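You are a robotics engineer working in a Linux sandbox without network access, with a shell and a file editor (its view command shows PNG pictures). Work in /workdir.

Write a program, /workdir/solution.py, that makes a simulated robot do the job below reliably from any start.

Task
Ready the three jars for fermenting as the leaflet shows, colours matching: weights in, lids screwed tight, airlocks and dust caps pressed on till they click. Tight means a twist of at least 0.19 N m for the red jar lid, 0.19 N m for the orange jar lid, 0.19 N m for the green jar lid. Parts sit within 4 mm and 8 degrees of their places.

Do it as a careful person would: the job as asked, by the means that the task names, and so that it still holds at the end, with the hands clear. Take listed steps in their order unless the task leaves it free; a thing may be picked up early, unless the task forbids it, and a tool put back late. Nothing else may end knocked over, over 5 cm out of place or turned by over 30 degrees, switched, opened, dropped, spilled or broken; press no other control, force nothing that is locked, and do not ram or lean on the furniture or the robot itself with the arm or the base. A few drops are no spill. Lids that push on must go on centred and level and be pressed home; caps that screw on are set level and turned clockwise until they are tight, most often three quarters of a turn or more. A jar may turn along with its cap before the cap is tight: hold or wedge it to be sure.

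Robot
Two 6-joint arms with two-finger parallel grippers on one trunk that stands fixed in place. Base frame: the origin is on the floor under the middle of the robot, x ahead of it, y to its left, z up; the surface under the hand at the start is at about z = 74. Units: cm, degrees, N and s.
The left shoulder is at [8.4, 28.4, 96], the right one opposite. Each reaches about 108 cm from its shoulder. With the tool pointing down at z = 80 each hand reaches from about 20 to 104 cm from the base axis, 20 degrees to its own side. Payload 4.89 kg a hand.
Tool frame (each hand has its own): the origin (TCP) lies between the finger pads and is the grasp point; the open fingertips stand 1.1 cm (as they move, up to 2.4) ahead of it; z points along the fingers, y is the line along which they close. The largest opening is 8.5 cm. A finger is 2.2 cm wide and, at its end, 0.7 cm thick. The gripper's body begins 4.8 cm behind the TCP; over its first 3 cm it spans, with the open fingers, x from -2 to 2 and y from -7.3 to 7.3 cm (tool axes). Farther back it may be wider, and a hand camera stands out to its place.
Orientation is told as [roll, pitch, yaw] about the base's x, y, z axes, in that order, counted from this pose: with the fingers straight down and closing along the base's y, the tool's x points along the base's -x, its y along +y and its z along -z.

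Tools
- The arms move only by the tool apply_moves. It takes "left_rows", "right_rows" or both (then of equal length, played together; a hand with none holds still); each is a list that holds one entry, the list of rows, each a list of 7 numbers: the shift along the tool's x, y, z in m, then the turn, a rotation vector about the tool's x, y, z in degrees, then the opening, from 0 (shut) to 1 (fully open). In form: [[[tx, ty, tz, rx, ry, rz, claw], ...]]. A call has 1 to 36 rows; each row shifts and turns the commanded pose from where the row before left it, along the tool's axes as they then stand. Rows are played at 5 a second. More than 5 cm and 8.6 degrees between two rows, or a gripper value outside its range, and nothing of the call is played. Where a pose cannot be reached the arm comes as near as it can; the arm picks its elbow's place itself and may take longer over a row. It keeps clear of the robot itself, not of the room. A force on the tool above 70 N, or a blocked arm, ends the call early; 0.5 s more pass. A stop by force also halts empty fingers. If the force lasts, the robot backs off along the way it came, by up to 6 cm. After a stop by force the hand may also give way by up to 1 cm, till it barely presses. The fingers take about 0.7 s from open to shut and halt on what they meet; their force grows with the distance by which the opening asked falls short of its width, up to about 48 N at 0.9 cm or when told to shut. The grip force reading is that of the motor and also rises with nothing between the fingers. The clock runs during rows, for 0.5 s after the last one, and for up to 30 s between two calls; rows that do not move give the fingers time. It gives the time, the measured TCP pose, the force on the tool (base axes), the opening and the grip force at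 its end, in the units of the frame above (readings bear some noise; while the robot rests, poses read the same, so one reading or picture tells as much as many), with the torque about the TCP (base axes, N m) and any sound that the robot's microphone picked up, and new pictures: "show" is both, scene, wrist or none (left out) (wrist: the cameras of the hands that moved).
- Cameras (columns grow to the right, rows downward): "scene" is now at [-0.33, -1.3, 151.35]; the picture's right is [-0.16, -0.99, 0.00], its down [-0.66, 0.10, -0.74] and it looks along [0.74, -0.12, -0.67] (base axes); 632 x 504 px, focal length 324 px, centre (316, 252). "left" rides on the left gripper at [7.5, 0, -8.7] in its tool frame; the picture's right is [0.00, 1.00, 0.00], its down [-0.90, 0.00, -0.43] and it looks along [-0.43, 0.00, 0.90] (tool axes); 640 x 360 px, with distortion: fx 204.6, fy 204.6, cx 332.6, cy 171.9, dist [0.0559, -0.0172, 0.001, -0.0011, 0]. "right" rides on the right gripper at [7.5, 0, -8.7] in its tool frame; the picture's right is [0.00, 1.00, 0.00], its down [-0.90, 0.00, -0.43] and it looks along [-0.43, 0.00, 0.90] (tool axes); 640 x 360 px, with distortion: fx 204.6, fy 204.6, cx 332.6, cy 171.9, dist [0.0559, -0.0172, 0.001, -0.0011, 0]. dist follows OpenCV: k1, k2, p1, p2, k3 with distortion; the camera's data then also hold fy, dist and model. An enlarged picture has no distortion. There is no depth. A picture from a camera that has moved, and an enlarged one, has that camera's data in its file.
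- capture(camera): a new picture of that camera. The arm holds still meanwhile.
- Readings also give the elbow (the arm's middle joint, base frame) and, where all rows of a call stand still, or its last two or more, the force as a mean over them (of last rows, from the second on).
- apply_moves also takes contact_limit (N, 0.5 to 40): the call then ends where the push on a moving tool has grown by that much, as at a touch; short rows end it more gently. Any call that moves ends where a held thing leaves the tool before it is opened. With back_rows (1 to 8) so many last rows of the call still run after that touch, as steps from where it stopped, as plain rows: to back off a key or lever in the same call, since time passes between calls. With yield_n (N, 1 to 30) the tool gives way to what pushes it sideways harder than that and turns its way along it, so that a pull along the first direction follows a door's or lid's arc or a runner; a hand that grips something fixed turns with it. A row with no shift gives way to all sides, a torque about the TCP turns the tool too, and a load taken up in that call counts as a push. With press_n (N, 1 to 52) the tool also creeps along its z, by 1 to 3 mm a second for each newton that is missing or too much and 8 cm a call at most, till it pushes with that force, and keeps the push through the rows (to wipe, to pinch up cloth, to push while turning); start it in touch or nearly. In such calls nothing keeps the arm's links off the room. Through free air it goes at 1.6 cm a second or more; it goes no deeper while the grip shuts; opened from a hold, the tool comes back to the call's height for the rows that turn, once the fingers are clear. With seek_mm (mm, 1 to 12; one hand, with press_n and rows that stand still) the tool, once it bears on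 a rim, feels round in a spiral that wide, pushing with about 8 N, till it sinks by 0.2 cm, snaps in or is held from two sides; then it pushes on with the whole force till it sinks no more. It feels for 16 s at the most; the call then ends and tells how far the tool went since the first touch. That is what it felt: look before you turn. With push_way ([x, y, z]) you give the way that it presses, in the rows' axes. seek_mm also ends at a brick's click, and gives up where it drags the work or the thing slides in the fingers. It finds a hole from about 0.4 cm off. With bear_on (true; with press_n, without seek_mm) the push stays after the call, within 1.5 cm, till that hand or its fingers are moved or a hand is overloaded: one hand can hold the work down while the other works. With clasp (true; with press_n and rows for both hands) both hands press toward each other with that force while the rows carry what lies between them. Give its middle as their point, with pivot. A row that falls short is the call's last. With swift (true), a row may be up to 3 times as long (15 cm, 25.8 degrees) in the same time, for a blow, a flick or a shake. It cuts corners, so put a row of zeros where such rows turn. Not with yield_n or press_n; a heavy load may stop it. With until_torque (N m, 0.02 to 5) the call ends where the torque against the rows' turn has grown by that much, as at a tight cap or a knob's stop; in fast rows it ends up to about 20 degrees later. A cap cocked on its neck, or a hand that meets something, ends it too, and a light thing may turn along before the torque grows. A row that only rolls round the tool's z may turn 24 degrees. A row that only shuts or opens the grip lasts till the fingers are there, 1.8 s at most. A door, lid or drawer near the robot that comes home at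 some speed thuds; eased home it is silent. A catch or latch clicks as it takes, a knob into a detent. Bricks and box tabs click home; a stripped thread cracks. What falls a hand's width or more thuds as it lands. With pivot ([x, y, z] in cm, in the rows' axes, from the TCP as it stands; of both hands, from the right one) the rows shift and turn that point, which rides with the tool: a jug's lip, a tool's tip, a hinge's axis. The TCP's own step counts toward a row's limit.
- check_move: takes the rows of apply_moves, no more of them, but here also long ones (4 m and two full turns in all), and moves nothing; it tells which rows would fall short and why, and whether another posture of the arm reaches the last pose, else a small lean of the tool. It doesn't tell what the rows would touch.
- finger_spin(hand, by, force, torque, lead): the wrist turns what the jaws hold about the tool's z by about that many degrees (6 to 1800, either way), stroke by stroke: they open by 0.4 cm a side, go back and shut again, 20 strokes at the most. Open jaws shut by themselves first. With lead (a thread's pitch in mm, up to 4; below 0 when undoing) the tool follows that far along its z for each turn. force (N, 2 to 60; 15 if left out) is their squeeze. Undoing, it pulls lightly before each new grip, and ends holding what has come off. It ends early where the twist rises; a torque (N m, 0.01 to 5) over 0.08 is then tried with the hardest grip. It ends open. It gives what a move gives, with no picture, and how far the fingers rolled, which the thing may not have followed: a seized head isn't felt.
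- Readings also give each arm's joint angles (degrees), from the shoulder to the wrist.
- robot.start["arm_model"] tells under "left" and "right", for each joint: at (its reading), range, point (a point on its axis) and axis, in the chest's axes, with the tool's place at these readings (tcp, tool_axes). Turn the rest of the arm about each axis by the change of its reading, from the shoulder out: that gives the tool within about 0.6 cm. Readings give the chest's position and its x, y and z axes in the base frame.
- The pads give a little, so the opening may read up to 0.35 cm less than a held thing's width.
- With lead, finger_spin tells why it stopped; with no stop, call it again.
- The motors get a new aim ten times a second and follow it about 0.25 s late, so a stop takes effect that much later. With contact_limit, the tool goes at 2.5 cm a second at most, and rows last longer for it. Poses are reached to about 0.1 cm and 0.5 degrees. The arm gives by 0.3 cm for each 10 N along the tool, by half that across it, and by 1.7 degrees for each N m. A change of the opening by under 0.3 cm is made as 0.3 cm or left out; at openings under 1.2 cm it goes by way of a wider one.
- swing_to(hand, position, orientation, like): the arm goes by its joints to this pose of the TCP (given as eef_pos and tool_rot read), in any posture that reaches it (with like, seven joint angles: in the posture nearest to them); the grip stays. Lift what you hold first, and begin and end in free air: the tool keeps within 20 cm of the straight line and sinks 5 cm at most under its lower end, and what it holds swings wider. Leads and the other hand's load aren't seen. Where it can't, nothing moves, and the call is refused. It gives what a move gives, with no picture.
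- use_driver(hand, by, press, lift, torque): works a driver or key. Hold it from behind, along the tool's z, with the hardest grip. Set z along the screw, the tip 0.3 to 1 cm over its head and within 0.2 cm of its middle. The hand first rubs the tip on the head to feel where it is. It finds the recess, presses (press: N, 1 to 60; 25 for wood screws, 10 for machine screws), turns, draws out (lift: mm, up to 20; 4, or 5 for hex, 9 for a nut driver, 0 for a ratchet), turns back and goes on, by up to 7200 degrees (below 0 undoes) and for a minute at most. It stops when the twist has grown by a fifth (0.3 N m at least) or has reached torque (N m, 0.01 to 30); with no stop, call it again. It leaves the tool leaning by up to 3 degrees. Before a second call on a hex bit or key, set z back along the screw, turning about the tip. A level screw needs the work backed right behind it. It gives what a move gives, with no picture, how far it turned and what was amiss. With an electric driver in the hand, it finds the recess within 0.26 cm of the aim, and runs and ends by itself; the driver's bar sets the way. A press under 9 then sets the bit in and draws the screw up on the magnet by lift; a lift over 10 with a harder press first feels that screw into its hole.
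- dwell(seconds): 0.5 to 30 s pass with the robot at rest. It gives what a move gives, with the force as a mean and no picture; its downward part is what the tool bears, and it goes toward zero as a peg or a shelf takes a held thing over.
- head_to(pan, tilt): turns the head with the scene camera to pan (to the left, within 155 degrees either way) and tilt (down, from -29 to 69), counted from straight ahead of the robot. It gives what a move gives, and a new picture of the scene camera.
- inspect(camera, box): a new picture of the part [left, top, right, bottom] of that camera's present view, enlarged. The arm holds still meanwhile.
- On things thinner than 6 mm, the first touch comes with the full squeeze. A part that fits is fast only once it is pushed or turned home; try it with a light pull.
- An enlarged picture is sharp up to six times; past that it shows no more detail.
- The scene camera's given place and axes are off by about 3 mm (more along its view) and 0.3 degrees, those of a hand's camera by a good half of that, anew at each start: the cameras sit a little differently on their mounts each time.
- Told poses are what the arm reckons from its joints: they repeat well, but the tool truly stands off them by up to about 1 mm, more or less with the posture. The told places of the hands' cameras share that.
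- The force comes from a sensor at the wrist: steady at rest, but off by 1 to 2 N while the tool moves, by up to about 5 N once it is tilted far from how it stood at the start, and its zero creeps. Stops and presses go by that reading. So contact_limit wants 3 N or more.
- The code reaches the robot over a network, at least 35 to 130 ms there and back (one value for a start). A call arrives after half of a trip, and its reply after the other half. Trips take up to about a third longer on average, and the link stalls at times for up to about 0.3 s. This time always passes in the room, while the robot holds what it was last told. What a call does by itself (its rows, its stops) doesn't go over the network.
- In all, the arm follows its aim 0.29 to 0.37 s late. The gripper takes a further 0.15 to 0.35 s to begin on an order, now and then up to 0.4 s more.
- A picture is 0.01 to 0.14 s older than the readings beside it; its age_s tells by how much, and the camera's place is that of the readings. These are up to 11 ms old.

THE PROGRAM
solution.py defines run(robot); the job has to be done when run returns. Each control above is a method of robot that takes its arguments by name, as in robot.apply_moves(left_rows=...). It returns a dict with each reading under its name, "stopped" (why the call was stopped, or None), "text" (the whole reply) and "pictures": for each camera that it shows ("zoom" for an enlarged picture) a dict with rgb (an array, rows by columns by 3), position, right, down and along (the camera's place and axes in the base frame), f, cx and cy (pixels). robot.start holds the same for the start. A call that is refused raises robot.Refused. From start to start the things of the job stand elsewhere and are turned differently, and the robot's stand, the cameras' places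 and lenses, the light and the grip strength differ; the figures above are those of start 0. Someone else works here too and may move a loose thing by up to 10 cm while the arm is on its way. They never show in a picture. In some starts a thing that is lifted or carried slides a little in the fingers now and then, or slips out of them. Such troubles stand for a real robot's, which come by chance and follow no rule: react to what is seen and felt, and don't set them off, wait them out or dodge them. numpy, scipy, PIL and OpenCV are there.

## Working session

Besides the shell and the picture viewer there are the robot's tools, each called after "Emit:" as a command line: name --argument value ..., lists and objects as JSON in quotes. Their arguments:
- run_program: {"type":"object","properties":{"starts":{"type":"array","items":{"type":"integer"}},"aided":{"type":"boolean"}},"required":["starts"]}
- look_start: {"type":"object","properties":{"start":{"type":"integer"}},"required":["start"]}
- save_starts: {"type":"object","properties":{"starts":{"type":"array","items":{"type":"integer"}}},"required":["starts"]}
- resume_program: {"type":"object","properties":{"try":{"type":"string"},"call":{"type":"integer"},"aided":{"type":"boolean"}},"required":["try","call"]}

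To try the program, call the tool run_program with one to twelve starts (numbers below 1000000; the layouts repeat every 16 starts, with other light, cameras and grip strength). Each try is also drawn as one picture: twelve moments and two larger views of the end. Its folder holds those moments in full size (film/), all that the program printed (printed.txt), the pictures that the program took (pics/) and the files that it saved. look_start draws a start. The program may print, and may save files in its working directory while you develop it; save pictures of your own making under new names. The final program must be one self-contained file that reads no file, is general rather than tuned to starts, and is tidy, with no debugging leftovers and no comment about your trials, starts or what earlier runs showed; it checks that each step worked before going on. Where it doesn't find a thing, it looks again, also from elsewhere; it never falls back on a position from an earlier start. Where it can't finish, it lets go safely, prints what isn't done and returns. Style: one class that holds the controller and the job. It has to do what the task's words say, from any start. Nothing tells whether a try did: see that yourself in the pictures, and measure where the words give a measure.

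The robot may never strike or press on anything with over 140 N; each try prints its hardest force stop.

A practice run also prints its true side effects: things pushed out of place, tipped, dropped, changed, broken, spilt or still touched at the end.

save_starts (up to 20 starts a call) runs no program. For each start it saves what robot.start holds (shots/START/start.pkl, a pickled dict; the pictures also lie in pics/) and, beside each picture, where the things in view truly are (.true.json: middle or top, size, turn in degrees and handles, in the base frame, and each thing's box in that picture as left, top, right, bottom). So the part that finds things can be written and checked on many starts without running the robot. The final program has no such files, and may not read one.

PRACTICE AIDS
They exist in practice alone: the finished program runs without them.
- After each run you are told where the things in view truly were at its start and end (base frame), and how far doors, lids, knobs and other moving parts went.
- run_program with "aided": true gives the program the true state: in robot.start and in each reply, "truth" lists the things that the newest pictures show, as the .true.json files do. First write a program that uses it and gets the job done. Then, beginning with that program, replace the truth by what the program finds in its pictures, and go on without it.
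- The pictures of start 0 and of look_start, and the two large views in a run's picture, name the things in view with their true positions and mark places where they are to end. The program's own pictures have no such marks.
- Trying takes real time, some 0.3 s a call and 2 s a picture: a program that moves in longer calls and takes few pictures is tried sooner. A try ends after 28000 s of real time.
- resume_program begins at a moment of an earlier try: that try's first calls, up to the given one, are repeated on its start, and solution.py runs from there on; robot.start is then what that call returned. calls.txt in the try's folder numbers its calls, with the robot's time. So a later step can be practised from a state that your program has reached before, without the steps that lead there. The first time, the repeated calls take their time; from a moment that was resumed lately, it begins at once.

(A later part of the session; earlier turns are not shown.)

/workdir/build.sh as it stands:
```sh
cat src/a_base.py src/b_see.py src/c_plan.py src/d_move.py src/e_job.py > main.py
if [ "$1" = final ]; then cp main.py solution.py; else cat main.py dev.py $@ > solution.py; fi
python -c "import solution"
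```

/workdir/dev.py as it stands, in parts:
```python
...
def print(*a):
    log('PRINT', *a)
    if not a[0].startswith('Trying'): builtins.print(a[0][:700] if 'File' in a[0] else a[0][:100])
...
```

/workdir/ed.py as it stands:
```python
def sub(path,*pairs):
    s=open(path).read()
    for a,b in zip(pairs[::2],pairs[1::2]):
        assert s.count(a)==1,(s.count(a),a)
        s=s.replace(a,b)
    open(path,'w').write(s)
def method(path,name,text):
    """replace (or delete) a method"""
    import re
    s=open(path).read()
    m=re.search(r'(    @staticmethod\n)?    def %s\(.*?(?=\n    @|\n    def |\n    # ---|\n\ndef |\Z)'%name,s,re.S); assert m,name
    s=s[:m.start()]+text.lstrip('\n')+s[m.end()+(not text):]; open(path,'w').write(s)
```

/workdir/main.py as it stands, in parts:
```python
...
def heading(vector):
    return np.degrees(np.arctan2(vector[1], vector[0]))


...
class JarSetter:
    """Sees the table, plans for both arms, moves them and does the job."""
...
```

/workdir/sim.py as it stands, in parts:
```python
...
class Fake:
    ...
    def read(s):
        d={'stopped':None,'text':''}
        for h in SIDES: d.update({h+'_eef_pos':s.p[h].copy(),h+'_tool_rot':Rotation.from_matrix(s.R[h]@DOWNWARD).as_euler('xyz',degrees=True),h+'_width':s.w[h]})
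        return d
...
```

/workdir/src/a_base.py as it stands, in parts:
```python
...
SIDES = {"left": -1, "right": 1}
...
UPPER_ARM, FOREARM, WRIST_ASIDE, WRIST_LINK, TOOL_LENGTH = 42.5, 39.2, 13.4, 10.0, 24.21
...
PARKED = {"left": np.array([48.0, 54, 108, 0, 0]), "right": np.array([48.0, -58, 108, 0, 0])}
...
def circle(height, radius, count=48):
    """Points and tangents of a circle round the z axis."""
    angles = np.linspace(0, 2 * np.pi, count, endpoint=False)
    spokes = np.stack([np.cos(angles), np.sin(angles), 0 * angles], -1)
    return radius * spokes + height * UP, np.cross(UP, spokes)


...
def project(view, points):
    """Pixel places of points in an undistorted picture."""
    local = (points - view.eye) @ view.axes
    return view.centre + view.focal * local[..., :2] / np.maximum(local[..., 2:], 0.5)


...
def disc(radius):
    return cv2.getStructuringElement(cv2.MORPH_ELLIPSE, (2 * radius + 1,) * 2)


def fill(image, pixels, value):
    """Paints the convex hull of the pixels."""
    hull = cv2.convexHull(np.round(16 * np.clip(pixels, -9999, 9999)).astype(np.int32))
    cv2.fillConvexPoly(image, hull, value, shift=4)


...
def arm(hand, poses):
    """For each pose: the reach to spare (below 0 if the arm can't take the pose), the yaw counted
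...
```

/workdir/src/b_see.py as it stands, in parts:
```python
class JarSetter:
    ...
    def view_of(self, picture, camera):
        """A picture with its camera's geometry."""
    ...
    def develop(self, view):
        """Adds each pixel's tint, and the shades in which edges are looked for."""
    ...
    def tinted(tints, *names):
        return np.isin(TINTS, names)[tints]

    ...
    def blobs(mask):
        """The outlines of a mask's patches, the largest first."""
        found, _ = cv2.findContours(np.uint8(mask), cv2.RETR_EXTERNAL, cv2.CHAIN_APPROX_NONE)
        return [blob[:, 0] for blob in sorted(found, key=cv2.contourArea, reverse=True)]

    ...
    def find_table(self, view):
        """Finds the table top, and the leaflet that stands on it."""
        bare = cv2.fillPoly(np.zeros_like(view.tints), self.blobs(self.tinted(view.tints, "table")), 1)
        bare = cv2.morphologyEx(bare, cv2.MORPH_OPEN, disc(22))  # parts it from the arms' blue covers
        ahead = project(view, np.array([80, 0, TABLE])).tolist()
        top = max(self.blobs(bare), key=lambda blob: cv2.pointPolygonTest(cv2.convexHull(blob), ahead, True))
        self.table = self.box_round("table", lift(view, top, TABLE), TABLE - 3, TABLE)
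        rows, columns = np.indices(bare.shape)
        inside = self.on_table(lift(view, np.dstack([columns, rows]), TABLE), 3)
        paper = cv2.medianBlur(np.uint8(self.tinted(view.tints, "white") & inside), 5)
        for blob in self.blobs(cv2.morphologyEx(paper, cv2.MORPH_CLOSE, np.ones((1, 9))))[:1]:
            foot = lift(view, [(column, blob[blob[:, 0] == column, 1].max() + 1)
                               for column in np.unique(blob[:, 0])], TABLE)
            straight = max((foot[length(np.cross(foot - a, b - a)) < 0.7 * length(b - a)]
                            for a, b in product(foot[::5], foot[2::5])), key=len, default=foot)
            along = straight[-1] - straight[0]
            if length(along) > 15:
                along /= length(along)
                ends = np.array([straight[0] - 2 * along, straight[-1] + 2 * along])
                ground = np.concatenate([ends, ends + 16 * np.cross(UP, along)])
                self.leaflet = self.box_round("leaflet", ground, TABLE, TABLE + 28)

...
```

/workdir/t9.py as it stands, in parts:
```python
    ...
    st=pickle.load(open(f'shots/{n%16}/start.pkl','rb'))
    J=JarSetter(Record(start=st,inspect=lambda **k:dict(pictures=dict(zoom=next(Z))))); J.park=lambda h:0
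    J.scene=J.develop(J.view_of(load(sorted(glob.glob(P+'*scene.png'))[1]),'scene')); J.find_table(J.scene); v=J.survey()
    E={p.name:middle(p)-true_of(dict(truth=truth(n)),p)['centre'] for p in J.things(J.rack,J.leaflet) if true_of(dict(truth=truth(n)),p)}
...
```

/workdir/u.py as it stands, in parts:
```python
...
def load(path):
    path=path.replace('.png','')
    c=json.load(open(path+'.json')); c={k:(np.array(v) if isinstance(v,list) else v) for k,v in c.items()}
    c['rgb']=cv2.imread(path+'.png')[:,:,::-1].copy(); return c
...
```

View /workdir/v/a.png

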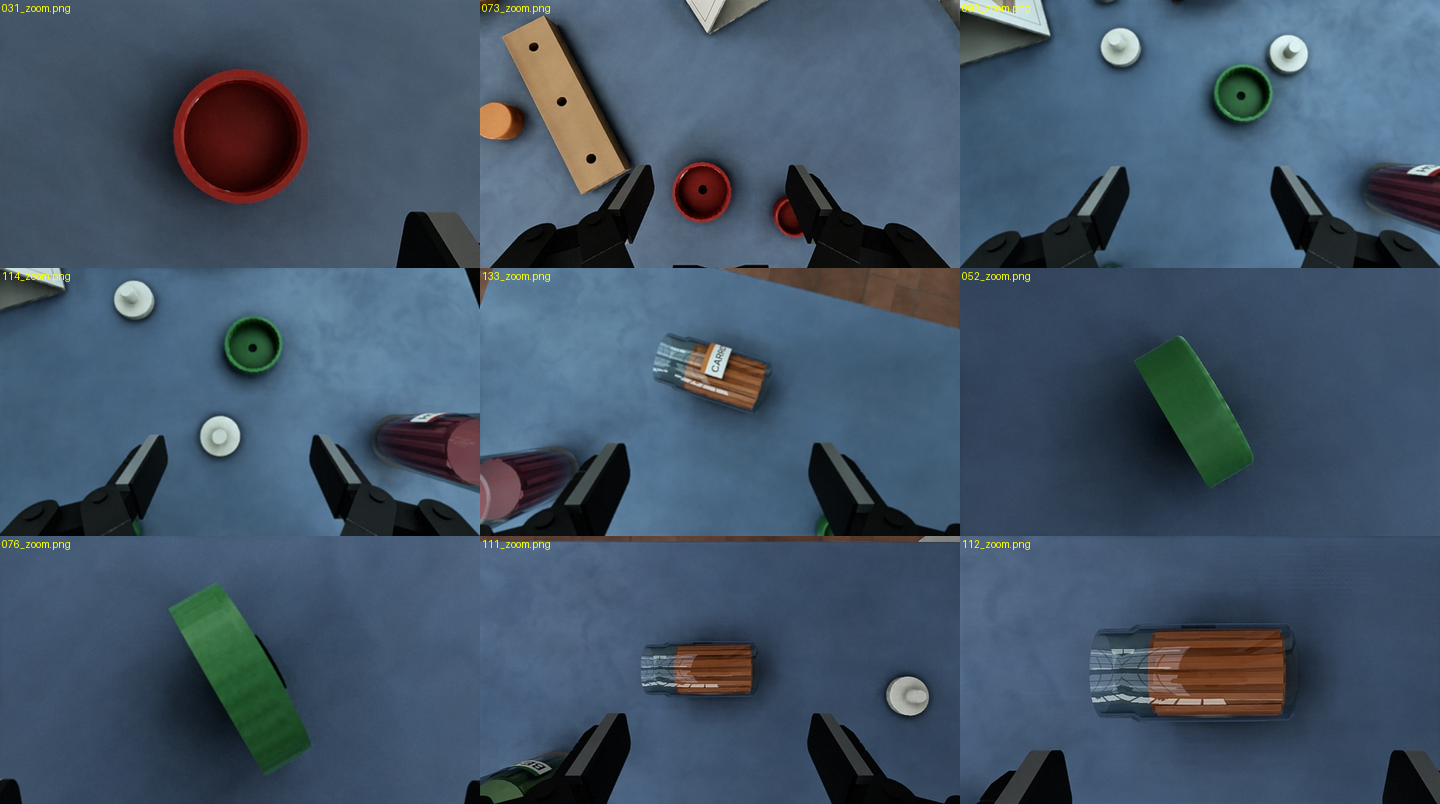

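```bash
cd /workdir && sed -i "s/sys._getframe(1).f_code.co_name=='fasten'/sys._getframe(1).f_code.co_name in('fasten','put_aside')/" sim.py && sed -i "s/length(e-E\['holder'\])/length(e-E.get('holder',0))/" t9.py && python - <<'E'
import sys
sys.argv=['t9','014_start21']
import main
o=main.JarSetter.fit_resting
def f(s,v,t,sp):
    r=o(s,v,t,sp)
    if t.kind in('holder','rack'): print(t.kind,t.pos,main.heading(t.rot[:,0]),r[0].pos,main.heading(r[0].rot[:,0]),r[1])
    return r
main.JarSetter.fit_resting=f
exec(open('t9.py').read())
a=cv2.imread('v/a.png'); H=a.shape[0]//3; cv2.imwrite('v/a.png',cv2.resize(a[:2*H],None,fx=.7,fy=.7,interpolation=cv2.INTER_AREA))
E
```

```text
014_start21 table [94.5  20.32 71.  ] [56.65 71.73  3.  ] missing ['red jar', 'red lid', 'orange lid', 'green lid', 'red cap', 'orange cap', 'green cap', 'red airlock', 'orange airlock', 'green airlock'] rack None leaf [111.76  -8.22  74.  ] bad {'orange jar': array([-0.81, -0.47,  0.05]), 'green jar': array([-0.87, -0.48,  0.05]), 'first weight': array([-0.88, -0.57,  0.  ]), 'second weight': array([-0.81, -0.47,  0.  ]), 'third weight': array([-0.94, -0.43,  0.  ])}
```

View /workdir/v/a.png

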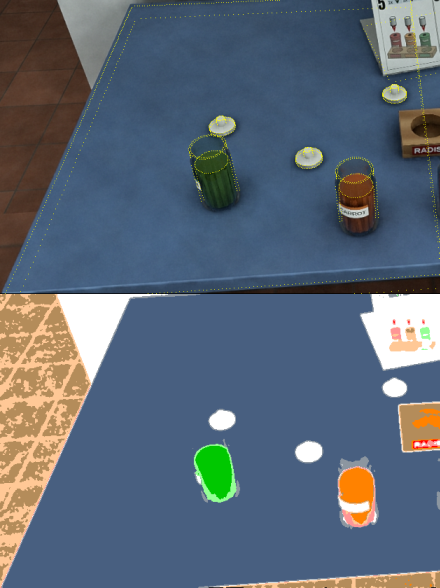

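```bash
cd /workdir && python - <<'E'
from ed import *
sub('src/b_see.py','''        bare = cv2.fillPoly(np.zeros_like(view.tints), self.blobs(self.tinted(view.tints, "table")), 1)
        bare = cv2.morphologyEx(bare, cv2.MORPH_OPEN, disc(22))  # parts it from the arms' blue covers
''','''        bare = cv2.morphologyEx(np.uint8(self.tinted(view.tints, "table")), cv2.MORPH_OPEN, disc(2))
        for hand, side in SIDES.items():  # the elbows' covers are as blue as the table
            cover = np.array(self.state[hand + "_elbow"]) + side * WRIST_ASIDE * Y
            fill(bare, project(view, cover + circle(0, 10)[0] @ view.axes[:, [0, 2, 1]].T
                               + np.multiply.outer([-6, 6], [view.axes[:, 1]])).reshape(-1, 2), 0)
''')
sub('t9.py',"J.park=lambda h:0","J.park=lambda h:0\n    for h in SIDES: B=arm(h,PARKED[h][None])[2][0]; J.state[h+'_elbow']=B[3,:3]+(B[6,:3]-B[3,:3])/.6+.7*SIDES[h]*Y")
E
./build.sh; python - <<'E'
from fl import *
st=pickle.load(open('shots/9/start.pkl','rb')); J=JarSetter(Record(start=st)); ims=[]
for k in (1,0):
  v=J.develop(J.view_of(load(sorted(glob.glob('runs/015_start25/pics/*scene.png'))[k]),'scene')); b=v.rgb[:,:,::-1].copy()
  for h in SIDES:
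    B=arm(h,PARKED[h][None])[2][0]; e=(B[3,:3]+(B[6,:3]-B[3,:3])/.6+.7*SIDES[h]*Y if k else st[h+'_elbow'])+SIDES[h]*13.4*Y
    for r in (8,10):
      for p in project(v,e+np.concatenate([circle(r*np.sin(a),r*np.cos(a),24)[0] for a in np.linspace(-1.5,1.5,9)])): cv2.circle(b,tuple(p.round().astype(int).tolist()),1,(0,0,255) if r==8 else (0,255,255))
  ims.append(b)
cv2.imwrite('v/a.png',np.hstack(ims))
E
```

```text
(no output)
```

View /workdir/v/a.png

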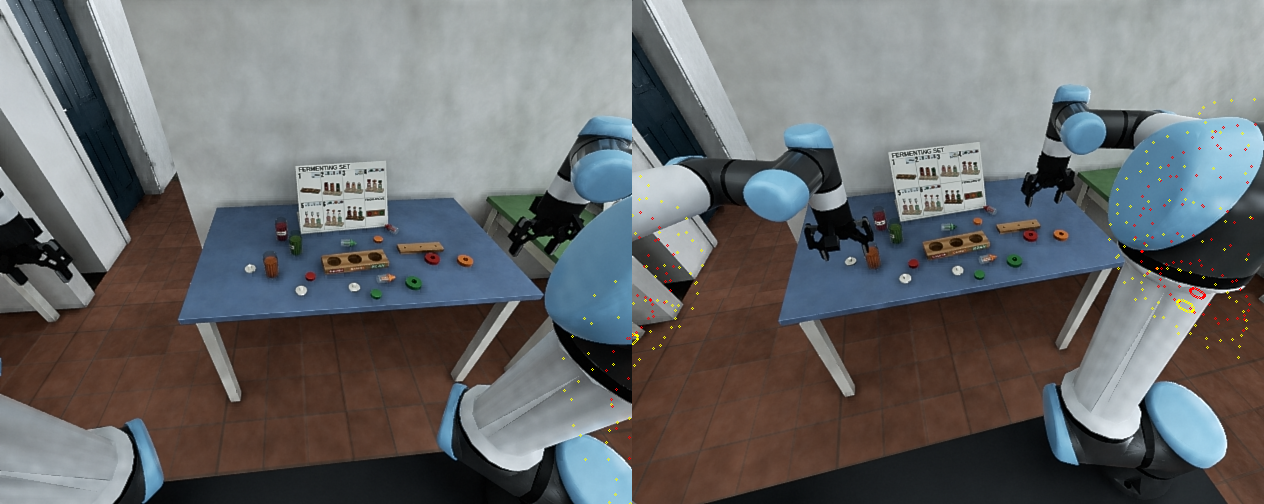

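```bash
cd /workdir && ls && wc -l src/*.py
```

```text
bench.py
build.sh
dev.py
e1.py
e2.py
e3.py
e4.py
e5.py
e6.py
e7.py
e8.py
e9.py
ed.py
elib.py
fl.py
lay.py
lg.sh
main.py
mont.py
pics
pr.sh
runs
shots
sim.py
solution.py
src
start0
t1.py
t10.py
t11.py
t12.py
t2.py
t3.py
t4.py
t5.py
t6.py
t7.py
t8.py
t9.py
u.py
v
vf.py
  447 src/a_base.py
  339 src/b_see.py
  317 src/c_plan.py
  103 src/d_move.py
  448 src/e_job.py
 1654 total
```

```bash
cd /workdir && cat src/a_base.py
```

```text
"""Readies three jars for fermenting: jars into the holder, weights, lids, airlocks, dust caps.

Units are cm, degrees and newtons, in the base frame. A tool pose is [x, y, z, yaw, tilt]: the
fingers always close along a level line, and a positive tilt puts the hand camera underneath.
"""
import re
from contextlib import suppress
from functools import cache
from itertools import product
from types import SimpleNamespace as Record

import cv2
import numpy as np
from scipy.ndimage import gaussian_filter1d, maximum_filter1d
from scipy.sparse.csgraph import dijkstra
from scipy.spatial.transform import Rotation

TABLE = 74.0
X, Y, UP = np.eye(3)
DOWNWARD = np.diag([-1.0, 1.0, -1.0])
SIDES = {"left": -1, "right": 1}
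COLOURS = ("red", "orange", "green")
STAGES = ("jar", "weight", "lid", "airlock", "cap")
ARM_BASE = np.array([6.0, 42.0, 96.02])
UPPER_ARM, FOREARM, WRIST_ASIDE, WRIST_LINK, TOOL_LENGTH = 42.5, 39.2, 13.4, 10.0, 24.21
CAMERA_PLACE, CAMERA_SIGHT = np.array([7.5, 0, -8.7]), np.array([-0.43, 0, 0.903])
CAMERA_AXES = np.transpose([Y, np.cross(CAMERA_SIGHT, Y), CAMERA_SIGHT])
PAD_EDGES = [((0.94, 4.53, -2.3), (0.94, 4.53, 0.3)), ((0.94, 5.06, -2.3), (0.94, 5.06, -0.1)),
             ((0.94, 4.53, -2.48), (0.94, 5.06, -2.48)), ((0.94, 4.53, 1.01), (0.94, 5.06, 1.01)),
             ((-1.06, 4.26, -2.3), (-1.06, 4.26, 0.2))]
PARKED = {"left": np.array([48.0, 54, 108, 0, 0]), "right": np.array([48.0, -58, 108, 0, 0])}
YAWS = np.arange(-180.0, 180, 15)
TILTS = np.arange(-60.0, 61, 15)

# The parts are round. layers: (low, high, radius there, radius there, paint), from the foot up;
# hollow: height and radius of the recess underneath; rims: (height, radius) of the sharp edges;
# leans: how the axis can lean at rest; grips: (height, width, how far the fingertips reach past)
# on the upright and on the tumbled part; seat: height of the mounted part's foot over the table;
# entry: how far it goes into or onto the part below; tilts: the least, best and greatest tilt of
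# the tool for mounting it.
SHAPES = {
    "jar": Record(
        layers=[(0.3, 8.5, 2.75, 2.75, "glass"), (9.1, 10.5, 2.48, 2.48, "glass"),
                (0.4, 7.6, 2.38, 2.38, "colour")],
        rims=[(10.5, 2.48), (10.5, 2.24), (7.6, 2.26)],
        radius=2.75, height=10.5, hollow=(0, 0), leans=(0, 90),
        grips=[(7.5, 5.5, 1.1), (6.0, 5.5, 1.1)], seat=0.8, entry=2.0, tilts=(-65, 0, 65)),
    "weight": Record(
        layers=[(0.0, 0.7, 2.05, 2.05, "colour"), (0.7, 2.2, 0.7, 0.7, "colour")],
        rims=[(0.1, 2.05), (0.7, 2.05), (2.17, 0.6)],
        radius=2.05, height=2.2, hollow=(0, 0), leans=(0, 134),
        grips=[(1.9, 1.4, 0.4), (0.4, 4.1, 0.7)], seat=8.4, entry=2.9, tilts=(-4, 0, 4)),
    "lid": Record(
        layers=[(0.0, 1.6, 2.9, 2.9, "colour"), (1.6, 1.9, 0.94, 0.94, "black")],
        rims=[(0.04, 2.89), (1.6, 2.89), (1.6, 0.94), (1.87, 0.94), (0.0, 2.6), (1.3, 2.6)],
        radius=2.9, height=1.9, hollow=(1.3, 2.6), leans=(0, 90, 180),
        grips=[(1.0, 5.76, 0.65), (0.7, 5.76, 0.8)], seat=10.05, entry=1.25, tilts=(-50, 0, 50)),
    "airlock": Record(
        layers=[(3.0, 6.9, 1.6, 1.6, "glass"), (3.0, 5.55, 0.8, 0.8, "pale"),
                (0.0, 0.9, 0.4, 0.4, "colour"), (0.9, 1.8, 0.89, 0.89, "colour"),
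                (1.8, 2.6, 0.89, 1.59, "colour"), (2.6, 3.0, 1.59, 1.59, "colour")],
        rims=[(0.04, 0.34), (0.9, 0.89), (2.6, 1.59), (3.0, 1.6), (6.9, 1.59)],
        radius=1.6, height=6.9, hollow=(0, 0), leans=(0, 90),
        grips=[(4.6, 3.18, 1.1)] * 2, seat=11.0, entry=0.95, tilts=(25, 45, 95)),
    "cap": Record(
        layers=[(0.0, 1.4, 1.95, 1.95, "colour")],
        rims=[(0.06, 1.95), (1.36, 1.92), (0.0, 1.68), (1.0, 1.68)],
        radius=1.95, height=1.4, hollow=(1.0, 1.68), leans=(0, 90, 180),
        grips=[(0.9, 3.9, 0.6), (0.6, 3.9, 0.7)], seat=16.9, entry=1.0, tilts=(-50, 0, 50)),
}
HOLDER = np.array([26.0, 8.4, 2.8])
RACK = np.array([19.0, 5.0, 1.55])
RACK_HOLES = np.array([(x, 0, 0.65) for x in (-6.8, 0, 6.8)])
POCKETS = {"red": -8.5, "orange": 0.0, "green": 8.5}
POCKET_RADIUS, WEB = 2.88, 3.1
TIGHT = 0.28  # N m: the 0.19 that is asked for, with a margin for the sensor's noise

# Hues as (log red/green, log blue/green), once the picture is balanced on the table top.
TABLE_RGB = np.array([72.0, 95.0, 128.0])
HUES = [("table", -0.28, 0.30), ("glass", -0.13, 0.13), ("white", -0.02, 0.0),
        ("wood", 0.26, -0.38), ("red", 1.15, 0.03), ("red", 0.75, 0.25),
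        ("orange", 0.52, -0.72), ("orange", 0.62, -0.5), ("green", -0.8, -0.56),
        ("green", -0.4, -0.62), ("pale red", 0.28, 0.09), ("pale orange", 0.2, -0.13),
        ("pale green", -0.35, -0.1)]
TINTS = [name for name, _, _ in HUES] + ["black", "known"]


def turn(axis, degrees):
    """Rotation matrix, or a stack of them, about an axis."""
    return Rotation.from_rotvec(np.multiply.outer(degrees, axis), degrees=True).as_matrix()


def wrap(degrees):
    return (degrees + 180) % 360 - 180


def length(vectors):
    return np.sqrt(np.square(vectors).sum(-1))


def heading(vector):
    return np.degrees(np.arctan2(vector[1], vector[0]))


def copy_of(thing, **changes):
    return Record(**{**vars(thing), **changes})


def circle(height, radius, count=48):
    """Points and tangents of a circle round the z axis."""
    angles = np.linspace(0, 2 * np.pi, count, endpoint=False)
    spokes = np.stack([np.cos(angles), np.sin(angles), 0 * angles], -1)
    return radius * spokes + height * UP, np.cross(UP, spokes)


def line(start, end, count):
    """Points and tangents of a straight edge, without its very ends."""
    points = np.linspace(start, end, count + 2)[1:-1]
    return points, np.tile((end - start) / length(end - start), (count, 1))


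def corners(thing):
    """The corners of a box-shaped thing, the lower four first."""
    ring = [(-0.5, -0.5), (0.5, -0.5), (0.5, 0.5), (-0.5, 0.5)]
    unit = np.array([(x, y, z) for z in (0, 1) for x, y in ring])
    return thing.pos + (unit * thing.size) @ thing.rot.T


def middle(thing):
    height = SHAPES[thing.kind].height if thing.kind in SHAPES else thing.size[2]
    return thing.pos + thing.rot[:, 2] * height / 2


def extents(thing):
    """Half the size of the box along the base's axes that encloses a thing."""
    if thing.kind not in SHAPES:
        return np.abs(thing.rot) @ thing.size / 2
    shape, axis = SHAPES[thing.kind], np.minimum(np.abs(thing.rot[:, 2]), 1)
    return axis * shape.height / 2 + np.sqrt(1 - axis ** 2) * shape.radius


def distance(thing, points):
    """Signed distance from points to the cylinder or box that encloses a thing."""
    local = (points - middle(thing)) @ thing.rot
    if thing.kind in SHAPES:
        shape = SHAPES[thing.kind]
        over = [np.hypot(local[..., 0], local[..., 1]) - shape.radius,
                np.abs(local[..., 2]) - shape.height / 2]
    else:
        over = [np.abs(local[..., i]) - thing.size[i] / 2 for i in range(3)]
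    outside = np.sqrt(sum(np.maximum(part, 0) ** 2 for part in over))
    return outside + np.minimum(np.maximum.reduce(over), 0)


def opaque_at(thing, points):
    """Which points lie inside the thing's opaque matter."""
    if thing.kind not in SHAPES:
        return distance(thing, points) < -0.02
    shape, local = SHAPES[thing.kind], (points - thing.pos) @ thing.rot
    radius, height = np.hypot(local[..., 0], local[..., 1]), local[..., 2]
    inside = np.any([radius < np.interp(height, (low, high), (below, above), 0, 0) - 0.04
                     for low, high, below, above, paint in shape.layers if paint != "glass"], 0)
    solid = (height > shape.hollow[0]) | (radius > shape.hollow[1])
    return inside & solid & (height < shape.height - 0.05)


def outline(thing, eye):
    """Points and tangents of a thing's edges and of its contour as seen from the eye."""
    if thing.kind in SHAPES:
        shape = SHAPES[thing.kind]
        seen_from = (eye - thing.pos) @ thing.rot
        edges = [circle(height, radius, int(20 * radius) + 8) for height, radius in shape.rims]
        for low, high, below, above, _ in shape.layers:
            level = below + (above - below) * (seen_from[2] - low) / (high - low)
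            if abs(level) < length(seen_from[:2]):
                half = np.degrees(np.arccos(level / length(seen_from[:2])))
                for spoke in turn(UP, heading(seen_from) + np.array([-half, half])) @ X:
                    edges.append(line(below * spoke + low * UP, above * spoke + high * UP,
                                      min(2 + int(3 * (high - low)), 14)))
    else:
        box = corners(copy_of(thing, pos=0, rot=np.eye(3)))
        edges = [line(box[level + i], box[level + (i + 1) % 4], int(thing.size[i % 2] * (1 + level / 4)))
                 for level in (0, 4) for i in range(4)]
        if thing.kind == "holder":
            points, tangents = circle(thing.size[2], POCKET_RADIUS)
            edges += [(points + offset * X, tangents) for offset in POCKETS.values()]
    points, tangents = (np.concatenate(column) for column in zip(*edges))
    return thing.pos + points @ thing.rot.T, tangents @ thing.rot.T


def project(view, points):
    """Pixel places of points in an undistorted picture."""
    local = (points - view.eye) @ view.axes
    return view.centre + view.focal * local[..., :2] / np.maximum(local[..., 2:], 0.5)


def lift(view, pixels, height):
    """Where the rays through pixels meet a level plane."""
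    flat = (np.asarray(pixels, float) - view.centre) / view.focal
    rays = flat @ view.axes[:, :2].T + view.axes[:, 2]
    return view.eye + rays * (height - view.eye[2]) / np.minimum(rays[..., 2:], -0.02)


def disc(radius):
    return cv2.getStructuringElement(cv2.MORPH_ELLIPSE, (2 * radius + 1,) * 2)


def fill(image, pixels, value):
    """Paints the convex hull of the pixels."""
    hull = cv2.convexHull(np.round(16 * np.clip(pixels, -9999, 9999)).astype(np.int32))
    cv2.fillConvexPoly(image, hull, value, shift=4)


def hulls(thing):
    """(paint, points) for each convex piece of a thing, in drawing order."""
    if thing.kind not in SHAPES:
        return [("colour", corners(thing))]
    return [(paint, thing.pos + np.concatenate([circle(low, below, 24)[0],
                                                circle(high, above, 24)[0]]) @ thing.rot.T)
            for low, high, below, above, paint in SHAPES[thing.kind].layers]


def surface(*things):
    """Points that span the things."""
    return np.concatenate([points for thing in things for _, points in hulls(thing)])


def resting(thing, place, yaw, lean):
    """The part as it rests on the table with its middle over a place."""
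    shape = SHAPES[thing.kind]
    rot = turn(UP, yaw) @ turn(Y, lean)
    rested = copy_of(thing, pos=np.append(place[:2], 0) - rot[:, 2] * shape.height / 2, rot=rot)
    rested.pos[2] = TABLE + (rested.pos[2] - surface(rested)[:, 2].min() if lean else 0)
    return rested


def tip_reach(width):
    """How far the fingertips stand ahead of the TCP at an opening."""
    return np.sqrt(5.75 ** 2 - (width / 2 - 0.57) ** 2) - 3.3


def frames(poses):
    """The tool's axes at a pose, or at each of many."""
    return turn(UP, poses[..., 3]) @ turn(Y, -poses[..., 4]) @ DOWNWARD


def moved(poses, shift):
    """Poses shifted without turning."""
    shift = np.asarray(shift, float)
    return poses + np.concatenate([shift, 0 * shift[..., :2]], -1)


def arm(hand, poses):
    """For each pose: the reach to spare (below 0 if the arm can't take the pose), the yaw counted
    within the last joint's range, and balls (x, y, z, radius) that enclose wrist and forearm."""
    side, rot = SIDES[hand], frames(poses)
    base = ARM_BASE * (1, -side, 1)
    wrist = poses[:, :3] - TOOL_LENGTH * rot[..., 2] - base
    span = np.maximum(length(wrist[:, :2]), WRIST_ASIDE)
    swing = heading(wrist.T) - side * np.degrees(np.arcsin(WRIST_ASIDE / span))
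    ahead, across = turn(UP, swing) @ X, turn(UP, swing) @ Y
    link = np.cross(rot[..., 2], across)
    bend = length(link)
    link /= bend[:, None] + 1e-9
    end = wrist - WRIST_LINK * link - side * WRIST_ASIDE * across
    spare = UPPER_ARM + FOREARM - length(end)
    cosine = (length(end) ** 2 + UPPER_ARM ** 2 - FOREARM ** 2) / (2 * UPPER_ARM * length(end))
    rise = np.arctan2(end[:, 2], (end * ahead).sum(1)) + np.arccos(np.clip(cosine, -1, 1))
    elbow = UPPER_ARM * (np.cos(rise)[:, None] * ahead + np.sin(rise)[:, None] * UP)
    rolled_out = (rot[..., 0] * link).sum(1) > np.cos(np.radians(7))
    spare[rolled_out | (bend < 0.4) | (span < 36)] = -1
    joint = wrist - WRIST_LINK * link
    centres = [wrist, joint, (joint + end) / 2, *(end + (elbow - end) * t for t in (0, 0.2, 0.4, 0.6))]
    balls = np.insert(np.stack(centres, 1) + base, 3, 6.0, axis=2)
    return spare - 0.4, swing + wrap(poses[:, 3] - swing), balls


def gripper_balls(width):
    """Balls (x, y, z, radius) that enclose the gripper and its camera, in the tool's axes."""
    half, tip = width / 2, tip_reach(width)
    side = [(x, half + 0.33, tip - 0.33, 0.33) for x in (-0.4, 0.4)]
    side += [(x, half + 0.33, tip - back, 0.33) for x in (-0.8, 0.8) for back in (0.75, 1.5, 2.3, 3.2)]
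    side += [(x, half + 0.85, tip - back, 0.48) for x in (-0.35, 0.35) for back in (1.1, 2, 2.9, 3.7)]
    links = [*np.linspace((half + 2.2, tip - 5.1), (6.1, -6.6 - 0.28 * width), 4),
             *np.linspace((half + 1.1, tip - 4.4), (1.5, -7), 3)]
    side += [(x, y, z, 1.0) for x in (-1, 1) for y, z in links]
    side += [(0, 1.5, -6.8, 2), (0, 4.2, -9.3, 2.2), (7.7, 0.7, -9.5, 1.5), (8.4, 0.7, -10.7, 1.5)]
    body = [(0, 0, z, 4.1) for z in (-11, -14, -17, -20)] + [(-3.8, 0, -10, 2.5), (5.8, 0, -12, 1.6)]
    return np.array(side + [(x, -y, z, radius) for x, y, z, radius in side] + body)


def load_balls(load):
    """Points all over a held part, as balls without size, in the tool's axes."""
    points = [circle(height, np.interp(height, (low, high), (below, above)), 12)[0]
              for low, high, below, above, _ in SHAPES[load.kind].layers
              for height in np.linspace(low, high, 2 + int((high - low) / 2))]
    return np.insert(load.pos + np.concatenate(points) @ load.rot.T, 3, 0, axis=1)


def clearance(hand, poses, width, load, obstacles, low=0.0):
    """For each pose, how far arm, gripper and load keep from the obstacles (up to 3 cm).

    It is below 0 also for a pose out of reach, or where anything is less than low over the table.
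    """
    spare, _, links = arm(hand, poses)
    gaps = np.where(spare < 0, -1.0, 3.0)
    valid = np.flatnonzero(spare >= 0)
    if not len(valid):
        return gaps
    balls = gripper_balls(width)
    if load is not None:
        balls = np.concatenate([balls, load_balls(load)])
    centres = poses[valid, None, :3] + balls[:, :3] @ np.swapaxes(frames(poses[valid]), 1, 2)
    centres = np.concatenate([centres, links[valid, :, :3]], 1)
    radii = np.concatenate([balls[:, 3], links[0, :, 3]])
    x, y, bottoms = centres[..., 0].copy(), centres[..., 1].copy(), centres[..., 2] - radii
    gaps[valid] = np.minimum(3, bottoms[:, radii > 0.5].min(1) - TABLE)
    gaps[valid[bottoms.min(1) < TABLE + np.broadcast_to(low, len(poses))[valid] - 0.05]] = -1
    for thing in obstacles:
        centre, extent = middle(thing), extents(thing) + 3
        rows, columns = np.nonzero((bottoms < centre[2] + extent[2])
                                   & (np.abs(x - centre[0]) < extent[0] + radii)
                                   & (np.abs(y - centre[1]) < extent[1] + radii))
        if len(rows):
            np.minimum.at(gaps, valid[rows], distance(thing, centres[rows, columns]) - radii[columns])
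    return gaps


def in_tool(thing, pos, rot):
    """A thing's pose in the axes of a tool."""
    return copy_of(thing, pos=(thing.pos - pos) @ rot, rot=rot.T @ thing.rot)


def in_base(load, pos, rot):
    """A held thing's pose in the base frame."""
    return copy_of(load, pos=pos + rot @ load.pos, rot=rot @ load.rot)


def attitude(load):
    """The tilt of the tool at which a held part stands upright."""
    return np.degrees(np.arctan2(-load.rot[0, 2], -load.rot[2, 2]))


def lean_of(thing):
    """0 for a part that stands, 90 for one on its side, more for one that is upside down."""
    lean = np.degrees(np.arccos(np.clip(thing.rot[2, 2], -1, 1)))
    return min(SHAPES[thing.kind].leans, key=lambda rest: abs(rest - lean))


def grip_on(part):
    """Height and width of the grip on a resting part, and how far the fingertips reach past."""
    return SHAPES[part.kind].grips[lean_of(part) > 0]


def setting_down(load):
    """The tool's tilt and the part's lean for putting a held part down: an airlock on its side,
    the others as upright as can be."""
    upright = attitude(load)
    if abs(load.rot[1, 2]) > 0.8:
        return 0, 90
    if load.kind == "airlock" or load.kind == "jar" and abs(upright) > 67:
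        return upright - np.copysign(90, upright), 90
    tilt = upright if -67 < upright < (67 if load.kind == "jar" else 52) else np.copysign(45, upright)
    return tilt, abs(upright - tilt)


def gains(colour):
    """How much each tint of a pixel speaks for each paint of a thing of this colour."""
    pale = "pale orange" if colour == "wood" else "pale " + colour
    kin = "orange" if colour == "wood" else pale
    votes = {
        "around": (0, {colour: -1.2}),
        "glass": (0, {"glass": 0.5, "white": 0.5, pale: 0.5, colour: -0.5}),
        "pale": (0, {"table": -1, "glass": 0.3, "white": 0.5, pale: 1, colour: -0.5}),
        "black": (0.5, {"known": 0, "black": 1, colour: -1}),
        "colour": (-0.5, {"table": -1, "white": 0, "black": 0, "known": 0, kin: 0.5, pale: 0.5,
                          colour: 1}),
    }
    return {paint: np.float32([table.get(tint, other) for tint in TINTS])
            for paint, (other, table) in votes.items()}


def match_paints(view, tints, thing, roam):
    """Slides a thing's painted silhouette over the tints by up to roam pixels.

    Gives the best gain, the gain of a perfect match (both in cm2) and the thing moved there.
    """
    pieces = [(paint, project(view, points)) for paint, points in hulls(thing)]
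    scale = view.focal / max((middle(thing) - view.eye) @ view.axes[:, 2], 3)
    cell = 0.15 if thing.kind in SHAPES else 0.3
    step, border, spare = scale * cell, round(0.6 / cell), int(roam / (scale * cell)) + 2
    pixels = np.concatenate([piece for _, piece in pieces])
    origin = pixels.min(0) - step * border
    size = np.minimum(np.ptp(pixels, axis=0) / step, 300).astype(int) + 2 * border + 1
    votes = gains(thing.colour)
    stencil = np.zeros(size[::-1], np.uint8)
    for paint, piece in pieces:
        fill(stencil, (piece - origin) / step, list(votes).index(paint) + 1)
    stencil[(cv2.dilate(stencil, disc(border)) > 0) & (stencil == 0)] = 1
    window = cv2.warpAffine(tints, np.column_stack([step * np.eye(2), origin - step * spare]),
                            (size + 2 * spare).tolist(), borderValue=TINTS.index("known"),
                            flags=cv2.INTER_NEAREST | cv2.WARP_INVERSE_MAP)
    total = sum(cv2.matchTemplate(vote[window], np.float32(stencil == number), cv2.TM_CCORR)
                for number, vote in enumerate(votes.values(), 1) if (stencil == number).any())
    _, gain, _, best = cv2.minMaxLoc(total)
    centre = middle(thing)
    found = lift(view, project(view, centre) + step * (np.array(best) - spare), centre[2])
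    return gain * cell ** 2, (stencil > 2).sum() * cell ** 2, copy_of(thing, pos=thing.pos + found - centre)


def match_edges(view, points, tangents, motions, done):
    """Finds the blend of small motions that lays a model's edges on those of the picture.

    Each motion has the size that is to be expected of it, and done tells how much of it has been
    made before. Gives the blend and the share of the points that then lie on an edge.
    """
    pixels = project(view, points)
    along = project(view, points + 0.01 * tangents) - pixels
    normals = along[:, ::-1] * (1, -1) / (length(along)[:, None] + 1e-9)
    slopes = 100 * np.stack([((project(view, points + 0.01 * motion) - pixels) * normals).sum(-1)
                             for motion in motions], -1)
    sharp = max(0.8, 0.03 * view.focal / np.mean((points - view.eye) @ view.axes[:, 2]))
    reach = int(np.clip(3 * length(slopes).max(), 10, 120))
    offsets = np.arange(-2 * reach, 2 * reach + 1) / 2
    probes = np.float32(pixels[:, None] + offsets[:, None] * normals[:, None])
    profile = cv2.remap(view.shades, probes, None, cv2.INTER_CUBIC, borderMode=cv2.BORDER_REPLICATE)
    contrast = length(np.gradient(gaussian_filter1d(profile, 1.5, axis=1), 0.5, axis=1))
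    edges = (contrast == maximum_filter1d(contrast, 7, axis=1)) * contrast ** 2 / (contrast ** 2 + 9)
    blend = np.zeros(len(motions))
    if not done.any():
        chance = np.random.default_rng(0)
        nearness = gaussian_filter1d(edges, 3 * sharp, axis=1) * 7.5 * sharp
        trials = chance.normal(size=(5000, len(motions))) * np.linspace(0, 1.6, 5000)[:, None]
        for _ in range(4):
            columns = np.clip(np.rint(2 * (trials @ slopes.T + reach)).astype(int), 0, 4 * reach)
            merit = nearness[np.arange(len(points)), columns].mean(1) - 0.01 * length(trials) ** 2
            best = trials[np.argsort(-merit)[:60]]
            a, b, c = chance.choice(best, (3, 1500))
            trials = np.concatenate([best, a + (b - c) * chance.normal(size=(1500, 1))])
        blend = best[0]
    for spread in sharp * np.array([2, 2, 1.5, 1.5, 1, 1, 1, 1]):
        pull = edges * np.exp(-0.5 * ((offsets - (slopes @ blend)[:, None]) / spread) ** 2)
        share = pull / (pull.sum(1, keepdims=True) + 0.2) * 40 / (len(points) * sharp ** 2)
        blend = np.linalg.solve(slopes.T * share.sum(1) @ slopes + np.eye(len(motions)),
                                slopes.T @ (share @ offsets) - done)
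    close = np.abs(offsets - (slopes @ blend)[:, None]) < 1.5 * sharp
    return blend, (edges * close).max(1).mean()
```

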